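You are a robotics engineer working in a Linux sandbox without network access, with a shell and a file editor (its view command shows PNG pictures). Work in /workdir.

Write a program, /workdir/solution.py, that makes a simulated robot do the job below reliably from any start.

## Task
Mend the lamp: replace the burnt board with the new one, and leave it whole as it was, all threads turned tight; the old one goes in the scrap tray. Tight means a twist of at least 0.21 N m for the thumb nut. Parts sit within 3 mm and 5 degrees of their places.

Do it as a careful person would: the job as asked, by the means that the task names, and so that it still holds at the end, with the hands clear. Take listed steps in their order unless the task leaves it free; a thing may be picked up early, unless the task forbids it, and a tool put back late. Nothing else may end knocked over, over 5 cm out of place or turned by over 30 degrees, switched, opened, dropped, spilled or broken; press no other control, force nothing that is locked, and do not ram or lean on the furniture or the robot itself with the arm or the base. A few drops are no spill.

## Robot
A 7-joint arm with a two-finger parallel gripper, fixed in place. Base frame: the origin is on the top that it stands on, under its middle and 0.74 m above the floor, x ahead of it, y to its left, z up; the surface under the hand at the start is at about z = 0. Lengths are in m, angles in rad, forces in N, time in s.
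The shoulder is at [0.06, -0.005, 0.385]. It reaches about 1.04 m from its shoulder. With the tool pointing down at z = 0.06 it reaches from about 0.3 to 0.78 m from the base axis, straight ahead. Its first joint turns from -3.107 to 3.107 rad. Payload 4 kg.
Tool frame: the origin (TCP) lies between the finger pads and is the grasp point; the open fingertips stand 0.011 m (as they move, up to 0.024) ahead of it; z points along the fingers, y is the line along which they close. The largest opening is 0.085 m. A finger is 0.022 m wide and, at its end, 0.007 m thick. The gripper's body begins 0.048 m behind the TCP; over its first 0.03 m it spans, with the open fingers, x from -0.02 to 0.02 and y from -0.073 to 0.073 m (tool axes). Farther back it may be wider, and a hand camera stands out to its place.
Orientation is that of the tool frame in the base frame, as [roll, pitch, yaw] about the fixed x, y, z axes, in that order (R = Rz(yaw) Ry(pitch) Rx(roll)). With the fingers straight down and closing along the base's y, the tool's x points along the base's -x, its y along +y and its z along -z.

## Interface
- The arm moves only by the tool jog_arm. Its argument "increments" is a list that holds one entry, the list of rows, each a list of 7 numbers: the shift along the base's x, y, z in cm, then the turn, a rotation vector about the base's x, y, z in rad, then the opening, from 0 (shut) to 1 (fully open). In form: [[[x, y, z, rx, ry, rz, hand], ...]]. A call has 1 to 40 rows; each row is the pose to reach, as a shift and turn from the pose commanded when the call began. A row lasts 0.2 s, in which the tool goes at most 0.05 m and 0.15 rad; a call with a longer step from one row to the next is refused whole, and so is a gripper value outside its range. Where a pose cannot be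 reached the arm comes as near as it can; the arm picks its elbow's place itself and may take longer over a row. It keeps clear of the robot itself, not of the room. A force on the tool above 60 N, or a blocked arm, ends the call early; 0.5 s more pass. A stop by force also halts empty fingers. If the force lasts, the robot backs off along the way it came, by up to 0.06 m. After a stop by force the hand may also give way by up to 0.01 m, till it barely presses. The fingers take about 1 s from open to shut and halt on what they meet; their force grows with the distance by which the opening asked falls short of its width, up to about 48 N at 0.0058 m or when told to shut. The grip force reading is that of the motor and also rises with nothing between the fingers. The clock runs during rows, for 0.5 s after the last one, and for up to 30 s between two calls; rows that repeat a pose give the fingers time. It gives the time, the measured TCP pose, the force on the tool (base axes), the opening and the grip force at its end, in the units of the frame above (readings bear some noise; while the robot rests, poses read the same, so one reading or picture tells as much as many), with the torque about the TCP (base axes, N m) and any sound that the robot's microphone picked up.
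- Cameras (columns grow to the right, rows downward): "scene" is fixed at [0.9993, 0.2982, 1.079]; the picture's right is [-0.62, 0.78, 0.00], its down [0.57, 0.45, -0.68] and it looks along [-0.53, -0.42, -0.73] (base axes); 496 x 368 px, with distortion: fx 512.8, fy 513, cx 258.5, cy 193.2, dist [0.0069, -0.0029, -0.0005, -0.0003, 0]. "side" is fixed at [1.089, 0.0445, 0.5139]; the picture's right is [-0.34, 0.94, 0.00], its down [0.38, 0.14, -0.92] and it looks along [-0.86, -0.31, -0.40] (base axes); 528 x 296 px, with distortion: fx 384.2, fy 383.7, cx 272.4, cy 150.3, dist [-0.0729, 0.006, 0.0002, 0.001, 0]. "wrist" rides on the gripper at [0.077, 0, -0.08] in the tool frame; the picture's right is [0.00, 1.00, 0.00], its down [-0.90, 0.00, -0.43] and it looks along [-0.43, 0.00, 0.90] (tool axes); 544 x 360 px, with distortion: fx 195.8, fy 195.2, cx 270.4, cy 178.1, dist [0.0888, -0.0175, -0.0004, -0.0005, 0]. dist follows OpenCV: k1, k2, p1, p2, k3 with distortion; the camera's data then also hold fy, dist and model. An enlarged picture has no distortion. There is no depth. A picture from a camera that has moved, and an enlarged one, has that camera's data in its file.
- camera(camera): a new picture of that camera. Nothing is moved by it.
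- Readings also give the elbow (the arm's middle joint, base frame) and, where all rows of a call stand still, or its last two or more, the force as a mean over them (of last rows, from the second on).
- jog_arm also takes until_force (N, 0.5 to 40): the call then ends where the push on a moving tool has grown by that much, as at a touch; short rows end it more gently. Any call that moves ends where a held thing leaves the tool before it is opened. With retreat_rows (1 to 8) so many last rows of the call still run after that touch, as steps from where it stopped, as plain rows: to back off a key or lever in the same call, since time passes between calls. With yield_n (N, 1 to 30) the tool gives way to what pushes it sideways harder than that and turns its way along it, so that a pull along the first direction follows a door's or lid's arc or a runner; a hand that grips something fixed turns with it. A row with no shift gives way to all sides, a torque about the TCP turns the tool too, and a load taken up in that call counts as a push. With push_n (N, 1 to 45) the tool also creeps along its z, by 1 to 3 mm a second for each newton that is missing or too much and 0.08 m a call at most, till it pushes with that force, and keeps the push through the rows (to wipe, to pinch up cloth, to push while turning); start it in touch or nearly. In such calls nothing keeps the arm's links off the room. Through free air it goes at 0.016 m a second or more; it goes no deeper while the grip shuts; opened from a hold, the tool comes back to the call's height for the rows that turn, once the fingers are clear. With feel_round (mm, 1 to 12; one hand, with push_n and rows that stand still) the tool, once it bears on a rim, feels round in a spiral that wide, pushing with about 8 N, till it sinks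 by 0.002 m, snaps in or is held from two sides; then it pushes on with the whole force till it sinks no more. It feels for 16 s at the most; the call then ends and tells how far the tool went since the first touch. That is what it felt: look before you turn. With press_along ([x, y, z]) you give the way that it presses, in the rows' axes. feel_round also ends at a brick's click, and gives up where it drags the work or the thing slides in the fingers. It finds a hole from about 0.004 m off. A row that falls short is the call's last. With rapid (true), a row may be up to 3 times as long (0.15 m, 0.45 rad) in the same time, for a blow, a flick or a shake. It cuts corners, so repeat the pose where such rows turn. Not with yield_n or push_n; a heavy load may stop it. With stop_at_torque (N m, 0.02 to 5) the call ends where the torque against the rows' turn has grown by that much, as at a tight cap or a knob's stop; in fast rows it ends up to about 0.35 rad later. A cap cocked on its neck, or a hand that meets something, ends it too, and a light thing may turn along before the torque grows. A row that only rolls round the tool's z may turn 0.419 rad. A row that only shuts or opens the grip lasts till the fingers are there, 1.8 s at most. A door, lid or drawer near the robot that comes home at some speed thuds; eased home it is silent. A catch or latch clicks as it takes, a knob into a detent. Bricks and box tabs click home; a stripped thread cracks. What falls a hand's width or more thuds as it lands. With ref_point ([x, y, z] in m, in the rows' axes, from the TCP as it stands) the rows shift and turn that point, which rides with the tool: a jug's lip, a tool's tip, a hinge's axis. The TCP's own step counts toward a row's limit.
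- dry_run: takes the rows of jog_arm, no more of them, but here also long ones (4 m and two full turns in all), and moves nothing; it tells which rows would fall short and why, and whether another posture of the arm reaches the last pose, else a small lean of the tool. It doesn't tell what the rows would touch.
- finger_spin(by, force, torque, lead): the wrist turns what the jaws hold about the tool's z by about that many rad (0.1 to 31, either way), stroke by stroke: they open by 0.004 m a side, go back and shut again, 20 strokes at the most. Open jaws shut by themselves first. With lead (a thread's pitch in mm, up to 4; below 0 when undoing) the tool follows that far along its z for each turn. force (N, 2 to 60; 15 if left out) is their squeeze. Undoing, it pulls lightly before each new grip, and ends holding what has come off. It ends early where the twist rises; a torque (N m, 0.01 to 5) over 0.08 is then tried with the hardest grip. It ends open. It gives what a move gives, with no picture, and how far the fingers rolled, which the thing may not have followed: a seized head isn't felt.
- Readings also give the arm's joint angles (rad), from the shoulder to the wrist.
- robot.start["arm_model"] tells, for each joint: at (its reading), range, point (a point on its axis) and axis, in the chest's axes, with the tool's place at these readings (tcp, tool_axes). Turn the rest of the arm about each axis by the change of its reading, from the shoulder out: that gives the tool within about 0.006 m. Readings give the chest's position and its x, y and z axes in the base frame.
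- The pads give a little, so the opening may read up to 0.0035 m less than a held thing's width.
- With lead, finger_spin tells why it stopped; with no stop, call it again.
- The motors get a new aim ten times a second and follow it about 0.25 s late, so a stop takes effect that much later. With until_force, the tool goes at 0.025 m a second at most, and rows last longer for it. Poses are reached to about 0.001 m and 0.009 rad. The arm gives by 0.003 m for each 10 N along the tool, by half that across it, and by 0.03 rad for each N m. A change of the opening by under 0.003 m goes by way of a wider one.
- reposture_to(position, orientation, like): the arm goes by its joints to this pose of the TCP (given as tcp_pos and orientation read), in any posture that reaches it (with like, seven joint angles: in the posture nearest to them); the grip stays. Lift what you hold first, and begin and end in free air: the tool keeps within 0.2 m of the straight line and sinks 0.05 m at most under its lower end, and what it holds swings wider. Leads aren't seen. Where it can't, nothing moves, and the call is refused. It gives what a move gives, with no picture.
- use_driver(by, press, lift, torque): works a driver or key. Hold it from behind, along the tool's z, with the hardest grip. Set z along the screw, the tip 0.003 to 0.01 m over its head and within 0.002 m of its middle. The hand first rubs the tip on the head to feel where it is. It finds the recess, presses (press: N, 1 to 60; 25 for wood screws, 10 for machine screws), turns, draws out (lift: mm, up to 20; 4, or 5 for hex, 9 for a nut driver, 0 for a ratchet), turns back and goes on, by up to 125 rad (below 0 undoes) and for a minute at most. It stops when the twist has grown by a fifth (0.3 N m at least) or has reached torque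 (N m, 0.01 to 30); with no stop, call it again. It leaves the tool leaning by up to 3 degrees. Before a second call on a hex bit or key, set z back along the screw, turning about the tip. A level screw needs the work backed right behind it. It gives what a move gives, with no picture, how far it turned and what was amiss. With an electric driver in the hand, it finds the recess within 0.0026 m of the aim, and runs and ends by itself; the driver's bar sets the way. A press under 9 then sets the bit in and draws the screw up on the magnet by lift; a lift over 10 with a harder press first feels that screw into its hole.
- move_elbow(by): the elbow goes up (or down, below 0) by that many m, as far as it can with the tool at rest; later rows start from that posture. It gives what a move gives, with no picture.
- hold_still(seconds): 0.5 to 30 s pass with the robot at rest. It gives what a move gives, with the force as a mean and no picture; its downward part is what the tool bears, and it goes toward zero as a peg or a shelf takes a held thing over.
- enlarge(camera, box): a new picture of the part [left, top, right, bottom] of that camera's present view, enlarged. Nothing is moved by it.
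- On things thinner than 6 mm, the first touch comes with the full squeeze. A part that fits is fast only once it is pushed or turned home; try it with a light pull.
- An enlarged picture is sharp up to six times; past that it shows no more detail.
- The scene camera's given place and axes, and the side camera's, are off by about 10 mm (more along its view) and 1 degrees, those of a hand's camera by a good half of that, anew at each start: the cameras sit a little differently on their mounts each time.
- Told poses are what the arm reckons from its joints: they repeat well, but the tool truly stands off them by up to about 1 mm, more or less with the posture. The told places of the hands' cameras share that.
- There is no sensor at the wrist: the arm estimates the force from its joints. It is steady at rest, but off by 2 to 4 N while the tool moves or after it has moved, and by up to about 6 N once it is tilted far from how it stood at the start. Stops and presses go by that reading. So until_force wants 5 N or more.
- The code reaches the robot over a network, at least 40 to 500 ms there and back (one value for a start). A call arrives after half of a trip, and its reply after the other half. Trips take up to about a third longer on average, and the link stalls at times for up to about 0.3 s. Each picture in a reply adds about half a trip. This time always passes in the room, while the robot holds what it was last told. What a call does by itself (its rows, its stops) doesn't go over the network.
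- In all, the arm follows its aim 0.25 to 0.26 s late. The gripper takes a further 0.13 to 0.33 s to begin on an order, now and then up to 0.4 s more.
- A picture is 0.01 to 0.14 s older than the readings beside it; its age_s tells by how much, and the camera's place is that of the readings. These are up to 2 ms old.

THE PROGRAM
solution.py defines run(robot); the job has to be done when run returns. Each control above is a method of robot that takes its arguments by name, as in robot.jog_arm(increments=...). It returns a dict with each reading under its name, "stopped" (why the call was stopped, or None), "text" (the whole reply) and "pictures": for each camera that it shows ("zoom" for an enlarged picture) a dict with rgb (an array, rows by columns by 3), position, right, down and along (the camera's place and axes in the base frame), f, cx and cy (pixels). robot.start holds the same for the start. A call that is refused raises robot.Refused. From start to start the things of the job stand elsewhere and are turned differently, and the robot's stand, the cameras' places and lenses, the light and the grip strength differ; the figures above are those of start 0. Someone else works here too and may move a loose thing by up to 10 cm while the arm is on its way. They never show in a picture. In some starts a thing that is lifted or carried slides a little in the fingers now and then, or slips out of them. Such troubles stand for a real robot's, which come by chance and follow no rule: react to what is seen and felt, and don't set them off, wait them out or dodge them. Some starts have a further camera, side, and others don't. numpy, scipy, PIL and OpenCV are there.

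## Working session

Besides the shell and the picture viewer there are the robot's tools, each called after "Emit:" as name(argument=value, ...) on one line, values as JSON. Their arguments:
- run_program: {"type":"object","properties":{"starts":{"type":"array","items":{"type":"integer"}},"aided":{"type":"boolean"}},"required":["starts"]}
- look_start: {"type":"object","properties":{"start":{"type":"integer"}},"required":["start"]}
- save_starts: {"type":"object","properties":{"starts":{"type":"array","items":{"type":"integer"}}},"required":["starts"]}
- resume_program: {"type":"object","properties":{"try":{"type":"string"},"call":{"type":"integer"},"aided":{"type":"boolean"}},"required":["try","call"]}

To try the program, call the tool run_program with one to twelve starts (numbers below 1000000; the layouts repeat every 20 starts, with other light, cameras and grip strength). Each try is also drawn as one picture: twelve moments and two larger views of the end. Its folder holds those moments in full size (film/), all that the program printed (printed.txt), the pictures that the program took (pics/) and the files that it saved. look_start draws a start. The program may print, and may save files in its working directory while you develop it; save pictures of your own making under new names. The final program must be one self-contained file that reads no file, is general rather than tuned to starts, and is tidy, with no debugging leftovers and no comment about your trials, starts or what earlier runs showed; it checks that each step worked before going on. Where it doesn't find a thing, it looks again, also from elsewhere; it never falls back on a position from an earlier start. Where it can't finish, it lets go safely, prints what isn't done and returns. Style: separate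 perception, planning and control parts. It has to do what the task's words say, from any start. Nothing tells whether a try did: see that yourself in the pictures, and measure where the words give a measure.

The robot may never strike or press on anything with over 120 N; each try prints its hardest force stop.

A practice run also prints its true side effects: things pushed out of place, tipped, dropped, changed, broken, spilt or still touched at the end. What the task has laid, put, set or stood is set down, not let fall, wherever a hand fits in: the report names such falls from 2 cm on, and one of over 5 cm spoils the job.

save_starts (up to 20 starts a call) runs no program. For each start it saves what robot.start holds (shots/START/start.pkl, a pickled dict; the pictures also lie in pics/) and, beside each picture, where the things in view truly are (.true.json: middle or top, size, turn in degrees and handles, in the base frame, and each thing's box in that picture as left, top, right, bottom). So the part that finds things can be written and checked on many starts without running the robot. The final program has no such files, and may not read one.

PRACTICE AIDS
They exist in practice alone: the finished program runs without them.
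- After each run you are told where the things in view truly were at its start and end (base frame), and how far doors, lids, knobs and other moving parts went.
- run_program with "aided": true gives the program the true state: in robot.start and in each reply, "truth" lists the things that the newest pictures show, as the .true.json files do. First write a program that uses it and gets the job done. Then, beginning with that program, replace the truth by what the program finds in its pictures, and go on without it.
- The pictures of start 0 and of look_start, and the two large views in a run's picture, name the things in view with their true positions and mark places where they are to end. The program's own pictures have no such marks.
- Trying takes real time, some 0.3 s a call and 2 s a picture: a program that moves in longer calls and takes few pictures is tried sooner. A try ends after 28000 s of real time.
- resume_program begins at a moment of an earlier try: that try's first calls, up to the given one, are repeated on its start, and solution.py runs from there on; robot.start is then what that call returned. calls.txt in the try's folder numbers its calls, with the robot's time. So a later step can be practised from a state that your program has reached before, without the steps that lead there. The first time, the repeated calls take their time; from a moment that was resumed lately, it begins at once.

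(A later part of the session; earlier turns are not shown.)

```bash
cd /workdir && cat src/00_head.py src/10_models.py src/20_vision.py
```

```text
"""Mend the UV lamp: take it apart, swap the burnt board for the new one and build it up again.

Perception fits wire models of the parts to the wrist camera's pictures, planning picks grasps,
parking places and paths, control moves the arm, and the job strings the steps together.
Lengths are in metres and angles in radians; a pose is a 4 x 4 matrix in the base frame.
"""
import collections
import contextlib
import copy
import functools
import itertools

import cv2
import numpy as np
from scipy import ndimage
from scipy.spatial.transform import Rotation

MM = 0.001
DEG = np.pi / 180
X, Y, Z = np.eye(3)


class Trouble(Exception):
    """A step did not work out and may be tried again."""


class GiveUp(Exception):
    """The job cannot be finished."""


# ======================================================================================
# Geometry
# ======================================================================================

def turn(vector):
    return cv2.Rodrigues(np.asarray(vector, float))[0]


def turn_between(start, end):
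    """The rotation vector, in base axes, that takes one pose's axes to another's."""
    return Rotation.from_matrix(end[:3, :3] @ start[:3, :3].T).as_rotvec()


def pose(position=(0, 0, 0), rotation=np.eye(3)):
    result = np.eye(4)
    result[:3, :3], result[:3, 3] = rotation, position
    return result


def flat_pose(x, y, z, yaw):
    return pose((x, y, z), turn(Z * yaw))


def inverse(p):
    return pose(-p[:3, :3].T @ p[:3, 3], p[:3, :3].T)


def apply(p, points):
    return np.asarray(points) @ p[:3, :3].T + p[:3, 3]


def apply_all(poses, points):
    """The points as each of many poses carries them: poses x points x 3."""
    return np.asarray(points) @ poses[:, :3, :3].transpose(0, 2, 1) + poses[:, None, :3, 3]


def shifted(p, shift):
    return pose(p[:3, 3] + shift, p[:3, :3])


def at_height(p, z):
    return shifted(p, Z * (z - p[2, 3]))


def turned(p, vector, about=None):
    """The pose turned about base axes through a point (its own origin unless given)."""
    about = p[:3, 3] if about is None else np.asarray(about)
    rotation = turn(vector)
    return pose(about + rotation @ (p[:3, 3] - about), rotation @ p[:3, :3])


def moved(p, twist, axes):
    """The pose shifted by twist[:3] and turned on the spot by twist[3:], both in the given axes."""
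    return pose(p[:3, 3] + axes @ twist[:3], turn(axes @ twist[3:6]) @ p[:3, :3])


def moved_all(p, twists, axes):
    poses = np.tile(p, (len(twists), 1, 1))
    poses[:, :3, :3] = Rotation.from_rotvec(twists[:, 3:] @ axes.T).as_matrix() @ p[:3, :3]
    poses[:, :3, 3] += twists[:, :3] @ axes.T
    return poses


def unit(vector):
    return np.asarray(vector, float) / max(np.linalg.norm(vector), 1e-12)


def wrap(angle):
    return (angle + np.pi) % (2 * np.pi) - np.pi


def bearing(vector):
    return float(np.arctan2(vector[1], vector[0]))


def heading(angle):
    return np.array([np.cos(angle), np.sin(angle), 0.0])


def angle_between(a, b):
    return float(np.arccos(np.clip(unit(a) @ unit(b), -1, 1)))


def distance(a, b):
    return float(np.linalg.norm(a[:3, 3] - b[:3, 3]))


def box_corners(low, high):
    return np.array(list(itertools.product(*zip(low, high))), float)


def box_points(low, high, step):
    """A lattice that fills a box."""
    axes = [np.linspace(a, b, int(np.ceil(abs(b - a) / step)) + 1) for a, b in zip(low, high)]
    return np.stack(np.meshgrid(*axes, indexing="ij"), -1).reshape(-1, 3)


def box_distance(points, corners):
    """How far points lie outside an upright box; inside it, less than zero."""
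    beyond = np.maximum(corners.min(0) - points, points - corners.max(0))
    return np.linalg.norm(np.maximum(beyond, 0), axis=1) + np.minimum(beyond.max(1), 0)


def hand_pose(position, yaw, lean=0.0):
    """Fingers down, the camera's side towards yaw, the fingertips leaning that way by lean."""
    return pose(position, turn(Z * yaw) @ turn(-Y * lean) @ np.diag([1.0, -1.0, -1.0]))


# ======================================================================================
# The things: the lamp's parts, the tray and the hand
# ======================================================================================

BASE_HALF, TAB_HALF = np.array([0.105, 0.045, 0.055]), np.array([0.132, 0.014, 0.008])
STUD_X, STUD_TOP = 0.085, 0.115
PIN_X, PIN_TOP = 0.054, 0.063
TRAY_FLOOR, TRAY_WALL = 0.004, 0.006
NUT_HEAD, NUT_NECK = 13.85 * MM, -2.2 * MM
THREAD_PITCH, THREAD_TURNS = 1 * MM, 6
TIGHT_TORQUE = 0.21
FULL_OPENING = 0.085


class Wires:
    """Points along a thing's edges, each with its tangent and the normals of its two faces."""

    def __init__(self):
        self.rows = np.zeros((0, 4, 3))

    def line(self, start, end, face, other_face):
        start, end = np.asarray(start, float), np.asarray(end, float)
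        length = np.linalg.norm(end - start)
        count = max(2, int(length / (6 * MM if length > 0.06 else 2.5 * MM)))
        shares = (np.arange(count) + 1) / (count + 1)
        rows = [(start + s * (end - start), unit(end - start), face, other_face) for s in shares]
        self.rows = np.concatenate([self.rows, rows])
        return self

    def box(self, half):
        for along, a, b in ((X, Y, Z), (Y, Z, X), (Z, X, Y)):
            for i, j in itertools.product((-1, 1), repeat=2):
                self.line((i * a + j * b - along) * half, (i * a + j * b + along) * half, i * a, j * b)
        return self

    def ring(self, centre, radius, face, count, rim=False):
        """A circle round z: the rim of a cylinder, or else the mouth of a hole."""
        spokes = [heading(a) for a in np.arange(count) * 2 * np.pi / count]
        rows = [(np.add(centre, radius * s), np.cross(Z, s), face, s if rim else face) for s in spokes]
        self.rows = np.concatenate([self.rows, rows])
        return self

    def frame(self, half, face, rim=False):
        """A level rectangle with a corner at half: the rim of a block, or else a line on a face."""
        for out, along in ((X, Y), (-X, Y), (Y, X), (-Y, X)):
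            self.line((out - along + Z) * half, (out + along + Z) * half, face, out if rim else face)
        return self


class Shape:
    """A kind of thing, about the middle of its box: x along its length, z up.

    tint is its colour class, found at the points tinted; face is the class of the middle of its top.
    """

    def __init__(self, size, tint, wires, tinted, solids=None, face=None):
        self.size, self.tint, self.wires, self.tinted, self.face = np.array(size), tint, wires.rows, tinted, face
        self.half = self.size / 2
        self.round = size[0] == size[1]
        self.solids = solids or [box_corners(-self.half, self.half)]
        self.corners = np.concatenate(self.solids)
        self.body = box_points(-self.half, self.half, 0.015)
        self.middle = box_points(self.half * (-0.6, -0.5, 1), self.half * (0.6, 0.5, 1), 0.012)
        fringe = self.half + 0.012
        self.fringe = np.array([fringe[0] * heading(a) for a in np.arange(12) * np.pi / 6]) if self.round else \
            border_points(fringe[0], fringe[1], 0.02)


def border_points(half_x, half_y, step):
    points = box_points((-half_x, -half_y, 0), (half_x, half_y, 0), step)
    return points[np.isclose(np.abs(points[:, :2]), (half_x, half_y)).any(1)]


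def end_points(start, end, half_y):
    points = box_points((start, -half_y, 0), (end, half_y, 0), 0.012)
    return np.concatenate([points, -points])


def bar_wires(half, hole_x, hole_radius):
    wires = Wires().box(half)
    for end, face in itertools.product((-1, 1), repeat=2):
        wires.ring((end * hole_x, 0, face * half[2]), hole_radius, face * Z, 10)
    return wires


def frame_shape(thickness, tint, opening_y):
    """A bar with an oblong opening and a hole for each stud."""
    half = np.array([0.098, 0.024, thickness / 2])
    wires = bar_wires(half, STUD_X, 4 * MM)
    for face in (-1, 1):
        wires.frame((0.06, opening_y, face * half[2]), face * Z)
    return Shape(2 * half, tint, wires, np.concatenate([border_points(0.093, 0.0195, 0.02), end_points(0.07, 0.07, 0.008)]))


def board_shape(face):
    """A copper block with a hole for each pin and the circuit on its top."""
    half = np.array([0.065, 0.018, 0.009])
    wires = bar_wires(half, PIN_X, 3.2 * MM).frame((0.049, 0.016, half[2]), Z)
    return Shape(2 * half, "copper", wires, end_points(0.055, 0.061, 0.012) + 4 * MM * Z, face=face)


def shield_shape():
    """A plate with a skirt down each long side."""
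    half, wall = np.array([0.105, 0.029, 0.007]), 4 * MM
    under, inner = half[2] - wall, half[1] - wall
    wires = Wires()
    for s in (-1, 1):
        for z, face in ((half[2], Z), (-half[2], -Z)):
            wires.line((-half[0], s * half[1], z), (half[0], s * half[1], z), face, s * Y)
        for z, face in ((half[2], Z), (under, -Z)):
            wires.line((s * half[0], -inner, z), (s * half[0], inner, z), face, s * X)
            wires.ring((s * STUD_X, 0, z), 4 * MM, face, 10)
    solids = [box_corners((-half[0], -half[1], under), half)]
    solids += [box_corners((-half[0], s * inner, -half[2]), (half[0], s * half[1], under)) for s in (-1, 1)]
    return Shape(2 * half, "amber", wires, border_points(0.099, 0.022, 0.022) + under * Z, solids)


def nut_shape():
    """A knurled head on a short collar."""
    head, collar, top, neck = NUT_HEAD, 7 * MM, 10 * MM, NUT_NECK
    wires = Wires().ring(top * Z, head - 0.3 * MM, Z, 40, rim=True).ring(neck * Z, head, -Z, 40, rim=True)
    wires.ring(top * Z, 3.2 * MM, Z, 24).ring(-top * Z, 3.2 * MM, -Z, 24).ring(-top * Z, collar, -Z, 16, rim=True)
    spokes = np.array([heading(a) for a in np.arange(8) * np.pi / 4])
    solids = [np.concatenate([spokes * r + Z * z for z in span]) for r, span in ((head, (neck, top)), (collar, (-top, neck)))]
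    return Shape((0.028, 0.028, 0.02), "black", wires, solids[0] * (0.75, 0.75, 0.8), solids)


def tray_shape():
    half = np.array([0.095, 0.055, 0.015])
    solids = [box_corners(-half, (half[0], half[1], TRAY_FLOOR - half[2]))]
    for out, along in ((X, Y), (-X, Y), (Y, X), (-Y, X)):
        solids.append(box_corners((out - along - Z) * half - TRAY_WALL * out, (out + along + Z) * half))
    wires = Wires().frame(half, Z, rim=True)
    return Shape(2 * half, "red", wires, border_points(0.083, 0.043, 0.02) + 8 * MM * Z, solids)


NEW_BOARD, BURNT_BOARD = board_shape("circuit"), board_shape("scorched")
REFLECTOR, WINDOW = frame_shape(0.014, "metal", 0.0115), frame_shape(0.012, "blue", 0.015)
SHIELD, NUT, TRAY = shield_shape(), nut_shape(), tray_shape()

# Height of each part's middle in the lamp as built.
SEAT_HEIGHT = {NEW_BOARD: 0.064, BURNT_BOARD: 0.064, REFLECTOR: 0.080, WINDOW: 0.093, SHIELD: 0.096, NUT: 0.113}

# What stays on the bench when the lamp is apart: base, tabs and studs.
BASE_SOLIDS = [box_corners(half * (-1, -1, 0), half) for half in (BASE_HALF, TAB_HALF)]
BASE_SOLIDS += [box_corners((x - 8 * MM, -8 * MM, 0), (x + 8 * MM, 8 * MM, STUD_TOP)) for x in (-STUD_X, STUD_X)]

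# The robot's own stand, with the distance that the arm keeps from it: plate, mast and the arm's column.
STAND_SOLIDS = [box_corners((-0.12, -0.139, 0), (0.129, 0.229, 0.11)), box_corners((-0.095, 0.115, 0), (-0.005, 0.205, 1)),
                box_corners((0, -0.065, 0), (0.12, 0.055, 0.5))]


class Thing:
    """A loose thing: where it was last seen, its seat in the lamp and its parking spot."""

    def __init__(self, name, shape, place=None, seat=None):
        self.name, self.shape, self.pose, self.seat = name, shape, place, seat
        self.spot, self.handled = None, False

    def solids(self, place=None):
        return [apply(self.pose if place is None else place, solid) for solid in self.shape.solids]


def fingertip_reach(opening):
    """How far the fingertips stand ahead of the TCP; they swing forward as the fingers close."""
    swing = opening / 0.1143 - 0.094
    return 0.011 + 0.055 * (np.sqrt(1 - swing ** 2) - 0.76)


def finger_solids(opening):
    """Convex pieces, in the tool frame, that cover the fingers and the palm."""
    gap, tip = opening / 2, fingertip_reach(opening)
    solids = [box_corners((-0.02, -0.035, -0.1), (0.02, 0.035, -0.056))]
    for side in (np.array([1, 1, 1]), np.array([1, -1, 1])):
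        pad = box_corners((-0.011, gap, tip - 0.04), (0.011, gap + 0.007, tip))
        backing = box_corners((-0.011, gap + 0.004, tip - 0.04), (0.011, gap + 0.014, tip - 0.012))
        joint = box_corners((-0.016, gap + 0.001, tip - 0.055), (0.016, gap + 0.022, tip - 0.043))
        knuckle = box_corners((-0.02, 0.01, -0.1), (0.02, 0.06, -0.075))
        solids += [np.concatenate([pad, backing]) * side, np.concatenate([joint, knuckle]) * side]
    return solids


@functools.lru_cache(None)
def hand_points(opening):
    """Points, in the tool frame, on the parts of the hand that could meet something."""
    gap, tip = opening / 2, fingertip_reach(opening)
    finger = np.concatenate([box_points((-0.011, gap, tip), (0.011, gap + 0.008, tip), 0.011),
                             box_points((-0.011, gap, tip - 0.026), (0.011, gap + 0.015, tip - 0.013), 0.015),
                             box_points((-0.017, gap, tip - 0.043), (0.017, gap + 0.026, tip - 0.043), 0.017)])
    palm = box_points((-0.02, -0.073, -0.064), (0.02, 0.073, -0.048), 0.02)
    body = [0.046 * heading(a) - depth * Z for a in np.arange(16) * np.pi / 8 for depth in (0.08, 0.095, 0.11, 0.13, 0.15, 0.2, 0.3)]
    camera = box_points((0.06, -0.03, -0.14), (0.105, 0.03, -0.06), 0.03)
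    plug = box_points((-0.065, -0.025, -0.15), (-0.065, 0.025, -0.105), 0.025)
    return np.concatenate([finger, finger * (1, -1, 1), palm, body, camera, plug])


# ======================================================================================
# Perception: pictures and edge fitting
# ======================================================================================

def sample(image, pixels):
    """The image's values at (column, row) positions of any leading shape, interpolated."""
    flat = np.nan_to_num(pixels.reshape(-1, 2), nan=-1.0).astype(np.float32)
    count = len(flat)
    grid = np.resize(flat, (count // 1024 + 1, 1024, 2))
    values = cv2.remap(image, grid, None, cv2.INTER_LINEAR, borderMode=cv2.BORDER_CONSTANT)
    return values.reshape(-1, *image.shape[2:])[:count].reshape(pixels.shape[:-1] + image.shape[2:])


class View:
    """One picture with its camera. told is the camera's pose as reported, pose the best estimate.

    Edges are sought in steps of grain pixels, so that a close-up is searched about as far as a plain picture.
    """

    def __init__(self, picture, tone=None):
        self.rgb = picture["rgb"].astype(np.float32)
        self.shades = 220 * np.sqrt(self.rgb / 128 + 0.08)
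        self.tone = bench_tone(self.rgb) if tone is None else tone
        self.classes = {name: image.astype(np.float32) for name, image in colour_classes(self.rgb, self.tone).items()}
        self.focal = np.array([picture["f"], picture.get("fy", picture["f"])])
        self.centre = np.array([picture["cx"], picture["cy"]])
        self.dist = np.array(picture.get("dist", np.zeros(5)), float)
        axes = np.array([picture["right"], picture["down"], picture["along"]]).T
        self.told = pose(picture["position"], Rotation.from_matrix(axes).as_matrix())
        self.pose = self.told
        self.grain = max(1.0, self.focal[0] / 300)
        self.open = np.ones(self.rgb.shape[:2], np.float32)

    def project(self, points, camera=None):
        """Pixels of base-frame points; points behind or far beside the camera fall off the picture."""
        camera = self.pose if camera is None else camera
        local = (np.asarray(points) - camera[:3, 3]) @ camera[:3, :3]
        depth = np.maximum(local[..., 2], 1e-3)
        x, y = local[..., 0] / depth, local[..., 1] / depth
        square = np.minimum(x * x + y * y, 3.0)
        k1, k2, p1, p2, k3 = self.dist
        radial = 1 + square * (k1 + square * (k2 + square * k3))
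        u = x * radial + 2 * p1 * x * y + p2 * (square + 2 * x * x)
        v = y * radial + p1 * (square + 2 * y * y) + 2 * p2 * x * y
        pixels = np.clip(np.stack([u, v], -1) * self.focal + self.centre, -5000, 5000)
        return np.where(local[..., 2:] > 1e-3, pixels, -5000.0)

    def rays(self, pixels):
        """Directions, in the base frame, in which these pixels look."""
        matrix = np.array([[self.focal[0], 0, self.centre[0]], [0, self.focal[1], self.centre[1]], [0, 0, 1]])
        flat = cv2.undistortPoints(np.asarray(pixels, float).reshape(-1, 1, 2), matrix, self.dist)[:, 0]
        return np.column_stack([flat, np.ones(len(flat))]) @ self.pose[:3, :3].T

    def on_level(self, pixels, z):
        """Where the pixels' rays reach a height."""
        rays, eye = self.rays(pixels), self.pose[:3, 3]
        return eye + rays * ((z - eye[2]) / np.minimum(rays[:, 2], -1e-3))[:, None]

    def paint(self, solids):
        """The mask of convex solids, given by their corners in the base frame."""
        mask = np.zeros(self.rgb.shape[:2], np.uint8)
        for corners in solids:
            pairs = np.array(list(itertools.combinations(corners, 2))) if len(corners) <= 16 else None
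            points = corners if pairs is None else np.concatenate([corners, pairs.mean(1)])
            ahead = (points - self.pose[:3, 3]) @ self.pose[:3, 2] > 5 * MM
            if ahead.sum() >= 3:
                hull = cv2.convexHull(np.round(self.project(points[ahead]) * 8).astype(np.int32))
                cv2.fillConvexPoly(mask, hull, 1, shift=3)
        return mask

    def without(self, solids):
        """The same view with these solids masked out."""
        view = copy.copy(self)
        view.open = self.open * (1 - cv2.dilate(self.paint(solids), np.ones((7, 7), np.uint8)))
        return view

    def shows(self, pixels):
        return sample(self.open, pixels) > 0.99


# The mix of red, green and blue that rises from a part's surroundings into the part.
TINT_MIX = {"amber": (1, -0.3, -0.7), "copper": (1, -0.2, -0.8), "blue": (-1, 0.2, 0.8), "red": (1, -0.8, -0.2)}


def visible_wires(shape, place, view, camera=None):
    """The wire points that face the camera: their indices, pixels, normals and whether they are outline.

    The normals lie in the picture; on the outline they point away from the part.
    """
    camera = view.pose if camera is None else camera
    points, tangents, faces, others = shape.wires.transpose(1, 0, 2)
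    sight = apply(inverse(place), camera[:3, 3]) - points
    sight /= np.linalg.norm(sight, axis=1, keepdims=True)
    facing, other_facing = (sight * faces).sum(1), (sight * others).sum(1)
    outline = (facing > 0) != (other_facing > 0)
    visible = outline | (np.minimum(facing, other_facing) > 0.25)
    if shape.round:
        run = (NUT_NECK - points[:, 2]) / (sight[:, 2] + 1e-9)
        under_head = np.linalg.norm((points + run[:, None] * sight)[:, :2], axis=1) < NUT_HEAD + 1 * MM
        visible &= ~((points[:, 2] < NUT_NECK - 1 * MM) & (run > 0) & under_head)
    index = np.flatnonzero(visible)
    pixels, along, out = (view.project(apply(place, points[index] + step), camera)
                          for step in (0, MM * tangents[index], MM * (faces + others)[index]))
    along -= pixels
    normals = along[:, ::-1] * (1, -1) / np.maximum(np.linalg.norm(along, axis=1, keepdims=True), 1e-6)
    normals *= np.where(((out - pixels) * normals).sum(1) < 0, -1, 1)[:, None]
    shown = view.shows(pixels + 2 * normals) & view.shows(pixels - 2 * normals)
    return index[shown], pixels[shown], normals[shown], outline[index][shown]


def search_edges(view, shape, pixels, normals, outline, reach):
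    """For each wire point, the offset (in grains) along its normal to the likeliest edge, and that edge's contrast."""
    step = 0.5
    offsets = np.arange(-reach - 1, reach + 1.01, step)
    spots = pixels[:, None] + view.grain * offsets[None, :, None] * normals[:, None]
    colours = sample(view.shades, spots)
    slope = colours[:, 2:] - colours[:, :-2]
    contrast = np.linalg.norm(slope, axis=2)
    if shape.tint in TINT_MIX and shape is not BURNT_BOARD:
        inward = -slope @ np.array(TINT_MIX[shape.tint], np.float32)
        contrast = np.where(outline[:, None], contrast * np.clip(0.25 + 3 * inward / (contrast + 2), 0.25, 1), contrast)
    shown = view.shows(spots)
    contrast = contrast * (shown[:, 2:] & shown[:, :-2])
    before, middle, after = contrast[:, :-2], contrast[:, 1:-1], contrast[:, 2:]
    offsets = offsets[2:-2]
    peaks = np.sqrt(middle) * ((middle >= before) & (middle >= after)) * np.exp(-0.5 * (offsets / reach) ** 2)
    rows, best = np.arange(len(pixels)), peaks.argmax(1)
    a, b, c = before[rows, best], middle[rows, best], after[rows, best]
    fine = np.clip(0.5 * (a - c) / np.minimum(a - 2 * b + c, -1e-3), -0.5, 0.5)
    return offsets[best] + step * fine, b * (peaks[rows, best] > 0)


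def wire_weights(shape, index, outline):
    """What each wire point counts among the edges that run along a part and among those across it."""
    along = np.abs(shape.wires[index, 1, 0]) > 0.75
    return np.column_stack([along, ~along]) * np.where(outline, 1.0, 0.3)[:, None]


def edge_support(items):
    """How well wire models lie on edges, from 0 to 1; items lists (view, camera pose, shape, shape's pose).

    The few edges that run across a part count as much as the many that run along it.
    """
    hits, counts = np.zeros(2), np.zeros(2)
    for view, camera, shape, place in items:
        index, pixels, normals, outline = visible_wires(shape, place, view, camera)
        if len(index):
            offset, contrast = search_edges(view, shape, pixels, normals, outline, 2)
            weights = wire_weights(shape, index, outline)
            hits, counts = hits + (ramp(np.abs(offset), 1.4, 0.6) * ramp(contrast, 3, 7)) @ weights, counts + weights.sum(0)
    return float(np.sqrt(np.prod(hits / np.maximum(counts, 7))))


def fit_edges(scene, spread, reaches):
    """Finds the parameters that lay the wire models on the pictures' edges.

    scene(parameters) lists (view, camera pose, shape, shape's pose); the parameters start at zero and
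    are expected within spread. Returns them with the support that the edges give them.
    """
    spread, scaled = np.asarray(spread, float), np.zeros(len(spread))
    for reach in reaches:
        matches = []
        for number, (view, camera, shape, place) in enumerate(scene(scaled * spread)):
            index, pixels, normals, outline = visible_wires(shape, place, view, camera)
            if len(index):
                offset, contrast = search_edges(view, shape, pixels, normals, outline, reach)
                weight = ramp(contrast, 3, 15) * np.where(outline, 1.0, 0.4)
                normals = normals / view.grain
                matches.append((number, shape.wires[index, 0], normals, (pixels * normals).sum(1) + offset, weight))
        if not matches:
            break

        def misfit(values):
            items = scene(values * spread)
            return np.concatenate([(items[n][0].project(apply(items[n][3], points), items[n][1]) * normals).sum(1) - goal
                                   for n, points, normals, goal, _ in matches])

        weights = np.concatenate([match[4] for match in matches])
        residual = misfit(scaled)
        slopes = np.stack([(misfit(scaled + 1e-3 * e) - residual) / 1e-3 for e in np.eye(len(scaled))], 1)
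        change = np.zeros(len(scaled))
        for softness in np.geomspace(reach, max(0.25 * reach, 0.4), 5):
            trust = weights / (1 + ((residual + slopes @ change) / softness) ** 2) ** 2
            weighted = slopes * trust[:, None]
            change = -np.linalg.solve(weighted.T @ slopes + np.eye(len(scaled)), weighted.T @ residual + scaled)
        scaled = scaled + change
    return scaled * spread, edge_support(scene(scaled * spread))


def edge_scores(shape, place, others, views):
    """A quick rating of many poses close to one pose, by the contrast across their wires."""
    sums, counts = np.zeros((len(others), 2)), np.zeros(2)
    for view in views:
        index, _, normals, outline = visible_wires(shape, place, view)
        if len(index):
            pixels = view.project(apply_all(others, shape.wires[index, 0]))
            inner, outer = (pixels + side * view.grain * normals for side in (-1.2, 1.2))
            contrast = np.linalg.norm(sample(view.shades, inner) - sample(view.shades, outer), axis=2)
            contrast *= view.shows(inner) & view.shows(outer)
            weights = wire_weights(shape, index, outline)
            sums, counts = sums + (contrast / (contrast + 15)) @ weights, counts + weights.sum(0)
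    return np.sqrt(np.prod(sums / np.maximum(counts, 7), axis=1))


def fit_pose(shape, guess, views, spread, axes):
    """Refines a thing's pose; spread says how far it may shift along and turn about the axes.

    Where the plain fit is weak, it is started again from the best of many poses round it.
    """
    def fit(start, reaches):
        twist, support = fit_edges(lambda t: [(v, v.pose, shape, moved(start, t, axes)) for v in views], spread, reaches)
        return moved(start, twist, axes), support

    place, support = fit(guess, (6, 4, 3, 2, 2))
    if support < 0.9:
        scatter = spread * ((1, 1, 1, 1, 1, 0) if shape.round else (2, 0.05, 1.3, 0.3, 1.7, 0.05))
        twists = np.random.default_rng(0).normal(size=(2500, 6)) * scatter
        others = moved_all(place, twists, axes)
        scores = edge_scores(shape, place, others, views)
        for _ in range(3):
            best = scores.argmax()
            other, other_support = fit(others[best], (3, 2, 2))
            if other_support > support + 0.03:
                place, support = other, other_support
            scores[np.linalg.norm((twists - twists[best]) * (1, 1, 1, 0.05, 0.05, 0.05), axis=1) < 3 * MM] = 0
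    return place, support


def calibrate(views, guess):
    """The closed lamp's pose and the wrist camera's error on its mount, from views all round it.

    Returns them with the support that the edges give them.
    """
    def fit(lamp):
        def unpack(values):
            return moved(lamp, np.r_[values[:3], 0, 0, values[3]], np.eye(3)), pose(values[4:7], turn(values[7:]))

        def scene(values):
            place, error = unpack(values)
            things = [(SHIELD, place @ pose(Z * SEAT_HEIGHT[SHIELD]))]
            things += [(NUT, place @ pose((s * STUD_X, 0, SEAT_HEIGHT[NUT]))) for s in (-1, 1)]
            return [(view, view.told @ error, *thing) for view in views for thing in things]

        spread = [0.02, 0.02, 0.3 * MM, 5 * DEG] + [6 * MM] * 3 + [0.7 * DEG] * 3
        values, support = fit_edges(scene, spread, (12, 10, 8, 6, 4, 3, 2, 2, 1.5))
        return (*unpack(values), support)

    return max((fit(guess @ pose(X * shift)) for shift in np.arange(-3, 4) * 0.012), key=lambda result: result[2])
```

```bash
cd /workdir && cat src/25_colour.py src/30_recognise.py
```

```text
# ======================================================================================
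# Perception: colours, searching and the lie of the bench
# ======================================================================================

def ramp(value, zero, one):
    return np.clip((value - zero) / (one - zero), 0, 1)


def log_colours(rgb):
    """Redness and blueness against green, and lightness, all as logarithms."""
    smooth = cv2.GaussianBlur(rgb, (0, 0), 0.8) + 4
    return np.log(smooth[..., 0] / smooth[..., 1]), np.log(smooth[..., 2] / smooth[..., 1]), np.log(smooth.mean(2))


def bench_tone(rgb):
    """The bench's log colour: the bluest of the common greys in a wide picture."""
    red, blue, light = log_colours(rgb)
    lit = light > np.log(45)
    counts, reds, blues = np.histogram2d(red[lit], blue[lit], bins=40, range=[[-0.28, 0.12], [-0.18, 0.22]])
    counts = ndimage.gaussian_filter(counts, 1.5, mode="constant")
    peaks = np.argwhere((counts == ndimage.maximum_filter(counts, 5)) & (counts >= 0.15 * counts.max()))
    i, j = max(peaks, key=lambda peak: peak[1] - peak[0])
    near = lit & (np.hypot(red - reds[i] - 0.005, blue - blues[j] - 0.005) < 0.04)
    return np.array([np.median(c[near]) for c in (red, blue, light)]) if near.any() else np.array([0, 0, np.log(128)])


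def colour_classes(rgb, tone):
    """How much each pixel belongs to each class of colour, judged against the bench's tone."""
    red, blue, light = (channel - float(level) for channel, level in zip(log_colours(rgb), tone))
    glare = ramp(light, 0.3, 0.45) * ramp(red - blue, 0.06, 0.12)
    grey = ramp(red - blue, 0.07, 0.13) * ramp(red, 0.32, 0.22) * ramp(blue, -0.45, -0.33)
    green = ramp(red, 0.09, 0.03) * ramp(blue, -0.11, -0.19)
    return {
        "bench": ramp(np.abs(red - blue), 0.115, 0.075) * ramp(np.abs(red + blue), 0.13, 0.08) * ramp(light, -1.1, -0.8),
        "floor": ramp(red, 0.13, 0.08) * ramp(blue, -0.2, -0.26) * ramp(light, -1.1, -0.8),
        "amber": np.maximum(ramp(red, 0.45, 0.7) * ramp(blue, -0.45, -0.75), 0.3 * glare),
        "copper": ramp(red, 0.17, 0.3) * ramp(blue, -0.16, -0.3) * ramp(blue, -1.4, -1.0) * ramp(red + blue, 0.75, 0.5),
        "red": ramp(red, 0.45, 0.7) * ramp(blue, -0.5, -0.3),
        "blue": ramp(blue - red, 0.15, 0.3),
        "metal": np.maximum(grey * ramp(light, -1.6, -1.2), glare),
        "black": np.maximum(grey * ramp(light, -0.2, -0.45), ramp(light, -0.8, -1.1) * ramp(np.abs(red), 0.45, 0.3)),
        "circuit": np.maximum(green, 0.8 * glare),
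        "scorched": np.maximum(ramp(red - blue, 0.2, 0.35) * (1 - green), np.maximum(ramp(light, -0.8, -1.1), 0.6 * glare)),
    }


def likeness(shape, places, views, apart=True):
    """How well each of these poses (n x 4 x 4) of a shape explains the views' colours, up to 1.

    With apart, the colour must also end where the shape does.
    """
    def mean(view, name, points):
        pixels = view.project(apply_all(places, points))
        seen = sample(view.open, pixels)
        return (sample(view.classes[name], pixels) * seen).sum(1) / (seen.sum(1) + 1e-6), seen.mean(1)

    total, weight = 0.0, 0.0
    for view in views:
        inside, seen = mean(view, shape.tint, shape.tinted)
        if shape.face:
            shows_face = ((view.pose[:3, 3] - places[:, :3, 3]) * places[:, :3, 2]).sum(1) > 0.03
            middle = np.where(shows_face, mean(view, shape.face, shape.middle)[0], mean(view, shape.tint, shape.middle)[0])
            inside = np.sqrt(inside * middle)
        if apart:
            inside = inside * (1 - mean(view, shape.tint, shape.fringe)[0]) * (0.8 + 0.2 * mean(view, "bench", shape.fringe)[0])
        total, weight = total + seen ** 2 * inside, weight + seen ** 2
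    return total / np.maximum(weight, 0.7 if apart else 0.15)


def resting_height(shape, attitude):
    return -(shape.corners @ attitude[2]).min()


def hunches(shape, views, attitude, level, count=6000):
    """Poses at a given attitude and height that each lay one tinted point on a pixel of that tint."""
    random, found = np.random.default_rng(1), []
    for view in views:
        pixels = np.argwhere(view.classes[shape.tint] * view.open > 0.6)[:, ::-1]
        if len(pixels):
            places = np.tile(np.eye(4), (count, 1, 1))
            places[:, :3, :3] = Rotation.from_rotvec(np.outer(random.uniform(-np.pi, np.pi, count), Z)).as_matrix() @ attitude
            anchors = np.einsum("nij,nj->ni", places[:, :3, :3], random.choice(shape.tinted, count))
            places[:, :3, 3] = view.on_level(random.choice(pixels, count), level + anchors[:, 2]) - anchors
            places[:, 2, 3] = level
            found.append(places)
    return np.concatenate(found) if found else np.zeros((0, 4, 4))


def polish(shape, place, views, spread, axes=np.eye(3), rounds=7):
    """Climbs to the likeliest pose nearby; spread is per shift along and turn about the axes."""
    random, centre, spread = np.random.default_rng(2), np.zeros(6), np.asarray(spread, float)
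    for _ in range(rounds):
        twists = centre + random.normal(size=(200, 6)) * spread
        elite = twists[np.argsort(-likeness(shape, moved_all(place, twists, axes), views))[:20]]
        centre, spread = elite.mean(0), 0.8 * elite.std(0) + 0.2 * spread
    place = moved(place, centre, axes)
    return place, float(likeness(shape, place[None], views)[0])


def search(shape, views, level=None, attitude=np.eye(3), allowed=None, count=3):
    """The likeliest few places of a shape that lies level, as (pose, likeness), the best first."""
    level = resting_height(shape, attitude) if level is None else level
    places = hunches(shape, views, attitude, level)
    places = places[np.linalg.norm(places[:, :2, 3], axis=1) < 1.2]
    places = places[allowed(places[:, :3, 3])] if allowed else places
    scores = likeness(shape, places, views) if len(places) else np.zeros(0)
    found = []
    while len(found) < count and len(scores) and scores.max() > 0.1:
        best = places[scores.argmax()]
        found.append(polish(shape, best, views, [6 * MM, 6 * MM, 0, 0, 0, 6 * DEG]))
        scores[np.linalg.norm(places[:, :3, 3] - best[:3, 3], axis=1) < 0.6 * shape.size[0] + 0.01] = 0
    return sorted(found, key=lambda item: -item[1])


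class Terrain:
    """Heights over the bench. Whatever a ray crosses on its way to the bench or the floor is free."""

    CELL, CORNER, CELLS, TALL = 5 * MM, np.array([-0.5, -1.0]), 400, 0.29

    def __init__(self):
        steps = np.arange(self.CELLS) * self.CELL
        self.points = np.stack(np.meshgrid(steps + self.CORNER[0], steps + self.CORNER[1], [0.0], indexing="ij"), -1)[:, :, 0]
        self.height = np.full((self.CELLS,) * 2, self.TALL, np.float32)
        self.bench = np.zeros(self.height.shape, bool)

    def at(self, grid, points):
        cells = np.clip(np.rint((points[..., :2] - self.CORNER) / self.CELL).astype(int), 0, self.CELLS - 1)
        return grid[cells[..., 0], cells[..., 1]]

    def footprint(self, corners, margin=0.0):
        mask = np.zeros(self.height.shape, np.uint8)
        outline = cv2.convexHull(np.rint((corners[:, 1::-1] - self.CORNER[::-1]) / self.CELL * 8).astype(np.int32))
        cv2.fillConvexPoly(mask, outline, 1, shift=3)
        if margin:
            cv2.polylines(mask, [outline], True, 1, int(round(2 * margin / self.CELL)), shift=3)
        return mask > 0

    def carve(self, view):
        def solid_area(name):
            mask = (cv2.GaussianBlur(view.classes[name], (0, 0), 1.5) > 0.5).astype(np.uint8)
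            mask = cv2.morphologyEx(mask, cv2.MORPH_CLOSE, np.ones((5, 5), np.uint8))
            return cv2.morphologyEx(mask, cv2.MORPH_OPEN, np.ones((7, 7), np.uint8))

        bench, floor = solid_area("bench"), solid_area("floor")
        ground = cv2.morphologyEx(bench | floor, cv2.MORPH_CLOSE, np.ones((5, 5), np.uint8))
        ground, bench = (cv2.erode(mask * view.open, np.ones((3, 3), np.uint8)) for mask in (ground, bench))
        eye = view.pose[:3, 3]
        sideways = np.linalg.norm(self.points[..., :2] - eye[:2], axis=2)
        for level in np.arange(0, min(self.TALL, eye[2] - 0.05), 0.01):
            cells = np.nonzero((self.height > level) & (sideways < 1.3 * (eye[2] - level)))
            free = sample(ground, view.project(self.points[cells] + level * Z)) > 0.99
            self.height[cells[0][free], cells[1][free]] = level
        cells = np.nonzero(sideways < 1.3 * eye[2])
        self.bench[cells] |= sample(bench, view.project(self.points[cells])) > 0.99

    def explain(self, corners):
        """Takes a known thing out of the heights: its model stands in for it."""
        under = self.footprint(corners)
        beside = self.footprint(corners, 0.02) & (self.height < corners[:, 2].max() + 0.03)
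        self.height[under | beside] = 0
        self.bench |= under | beside

    def surface(self, solids):
        """The heights, widened by a cell, with these known solids on them."""
        grid = ndimage.maximum_filter(self.height, 3)
        for corners in solids:
            under = self.footprint(corners)
            grid[under] = np.maximum(grid[under], corners[:, 2].max())
        return grid


# ======================================================================================
# Perception: telling where a thing is
# ======================================================================================

WRIST_MOUNT = pose((0.077, 0, -0.08), turn(-Y * 0.446) @ turn(Z * np.pi / 2))
UPRIGHT, ON_RIM, ON_SIDE, UPSIDE_DOWN = (turn(X * angle * DEG) for angle in (0, 49, 90, 180))

# How far a fit may shift and turn a thing: level on the bench, lying anyhow, and between the fingers.
LEVEL = np.array([8 * MM, 8 * MM, 0.1 * MM, 0.05 * DEG, 0.05 * DEG, 5 * DEG])
FREE = np.array([4 * MM, 4 * MM, 3 * MM, 3 * DEG, 3 * DEG, 3 * DEG])
GRIPPED = np.array([4 * MM, 0.3 * MM, 3 * MM, 0.2 * DEG, 4 * DEG, 0.3 * DEG])

Sighting = collections.namedtuple("Sighting", "pose quality")
SURE, LIKELY = 0.6, 0.45


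def examine(shape, guess, views, spread, axes=None):
    """Fits a guess to the edges and rates the outcome by edges and colour, from 0 to 1."""
    axes = turn(Z * bearing(guess[:3, 0])) if axes is None else axes
    place, support = fit_pose(shape, guess, views, spread, axes)
    colour = likeness(shape, place[None], views, apart=False)[0]
    return Sighting(place, support * float(ramp(colour, 0.1, 0.6)))


def rests_on_bench(shape, place):
    return abs(place[2, 3] - resting_height(shape, place[:3, :3])) < 1 * MM and (
        shape.round or np.abs(place[2, :3]).max() > np.cos(1 * DEG))


def confirm(shape, expected, views, level):
    """Looks for a thing just where it is expected; level says that its height and tilt should be as expected."""
    sighting = examine(shape, expected, views, LEVEL if level else FREE / 2)
    if sighting.quality < 0.75:
        other = examine(shape, expected, views, FREE)
        sighting = other if other.quality > sighting.quality + 0.15 else sighting
    return sighting


def attitudes(shape):
    """The ways in which a thing can lie on the bench and be told apart."""
    if shape is TRAY:
        return [UPRIGHT]
    if shape.round:
        return [UPRIGHT, ON_SIDE, UPSIDE_DOWN, ON_RIM]
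    return [UPRIGHT, ON_SIDE] if shape in (WINDOW, REFLECTOR) else [UPRIGHT, ON_SIDE, UPSIDE_DOWN]


def find_flat(shape, views, allowed):
    """Sightings of a thing that lies on the bench where allowed(positions) holds."""
    return [examine(shape, place, views, LEVEL)
            for attitude in attitudes(shape) for place, _ in search(shape, views, None, attitude, allowed, 2)]


def find_propped(shape, views, allowed):
    """Sightings of a thing that leans on something or lies on it."""
    sightings = []
    for attitude, level in itertools.product(attitudes(shape), (0.018, 0.04, 0.068, 0.095, 0.12)):
        for place, _ in search(shape, views, level, attitude, allowed, 1):
            place, score = polish(shape, place, views, [0.008, 0.008, 0.012, 0.25, 0.25, 0.1], rounds=10)
            if score > 0.25:
                place, quality = examine(shape, examine(shape, place, views, 2 * FREE).pose, views, FREE)
                sightings.append(Sighting(place, 0.92 * quality))
    return sightings


def find_in_hand(shape, expected, view, tool):
    """Looks for a held thing, which may have slid along the pads or swung between them."""
    axes, spread = tool[:3, :3], GRIPPED * (1, 1, 0.6, 1, 0.1, 1) if shape.round else GRIPPED
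    sighting = examine(shape, expected, [view], spread, axes)
    if sighting.quality < 0.7:
        other = examine(shape, polish(shape, expected, [view], 3 * GRIPPED, axes)[0], [view], spread, axes)
        sighting = other if other.quality > sighting.quality + 0.1 else sighting
    return sighting


class Cameras:
    """Takes pictures, with the wrist camera's calibration applied and the fingers masked out."""

    def __init__(self, robot):
        self.robot, self.mount_error, self.tone = robot, np.eye(4), None
        self.fixed = [name for name in robot.start["pictures"] if name != "wrist"]

    def wrist_view(self, picture, opening):
        view = View(picture, self.tone)
        view.pose = view.told @ self.mount_error
        return view.without([apply(view.told @ inverse(WRIST_MOUNT), solid) for solid in finger_solids(opening)])

    def wrist(self, opening):
        self.latest = self.wrist_view(self.robot.camera(camera="wrist")["pictures"]["wrist"], opening)
        return self.latest

    def close_up(self, points, opening):
        """An enlarged wrist picture round some points, from where the latest one was taken."""
        height, width = self.latest.open.shape
        pixels = self.latest.project(points)
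        middle, half = pixels.mean(0), max(np.ptp(pixels, axis=0).max() * 0.6 + 20, 55) * np.array([1.4, 1])
        low = np.clip(middle - half, 0, np.maximum((width, height) - 2 * half, 0))
        box = [int(v) for v in np.r_[low, np.minimum(low + 2 * half, (width, height))]]
        return self.wrist_view(self.robot.enlarge(camera="wrist", box=box)["pictures"]["zoom"], opening)

    def room(self):
        return [View(self.robot.camera(camera=name)["pictures"][name]) for name in self.fixed]
```

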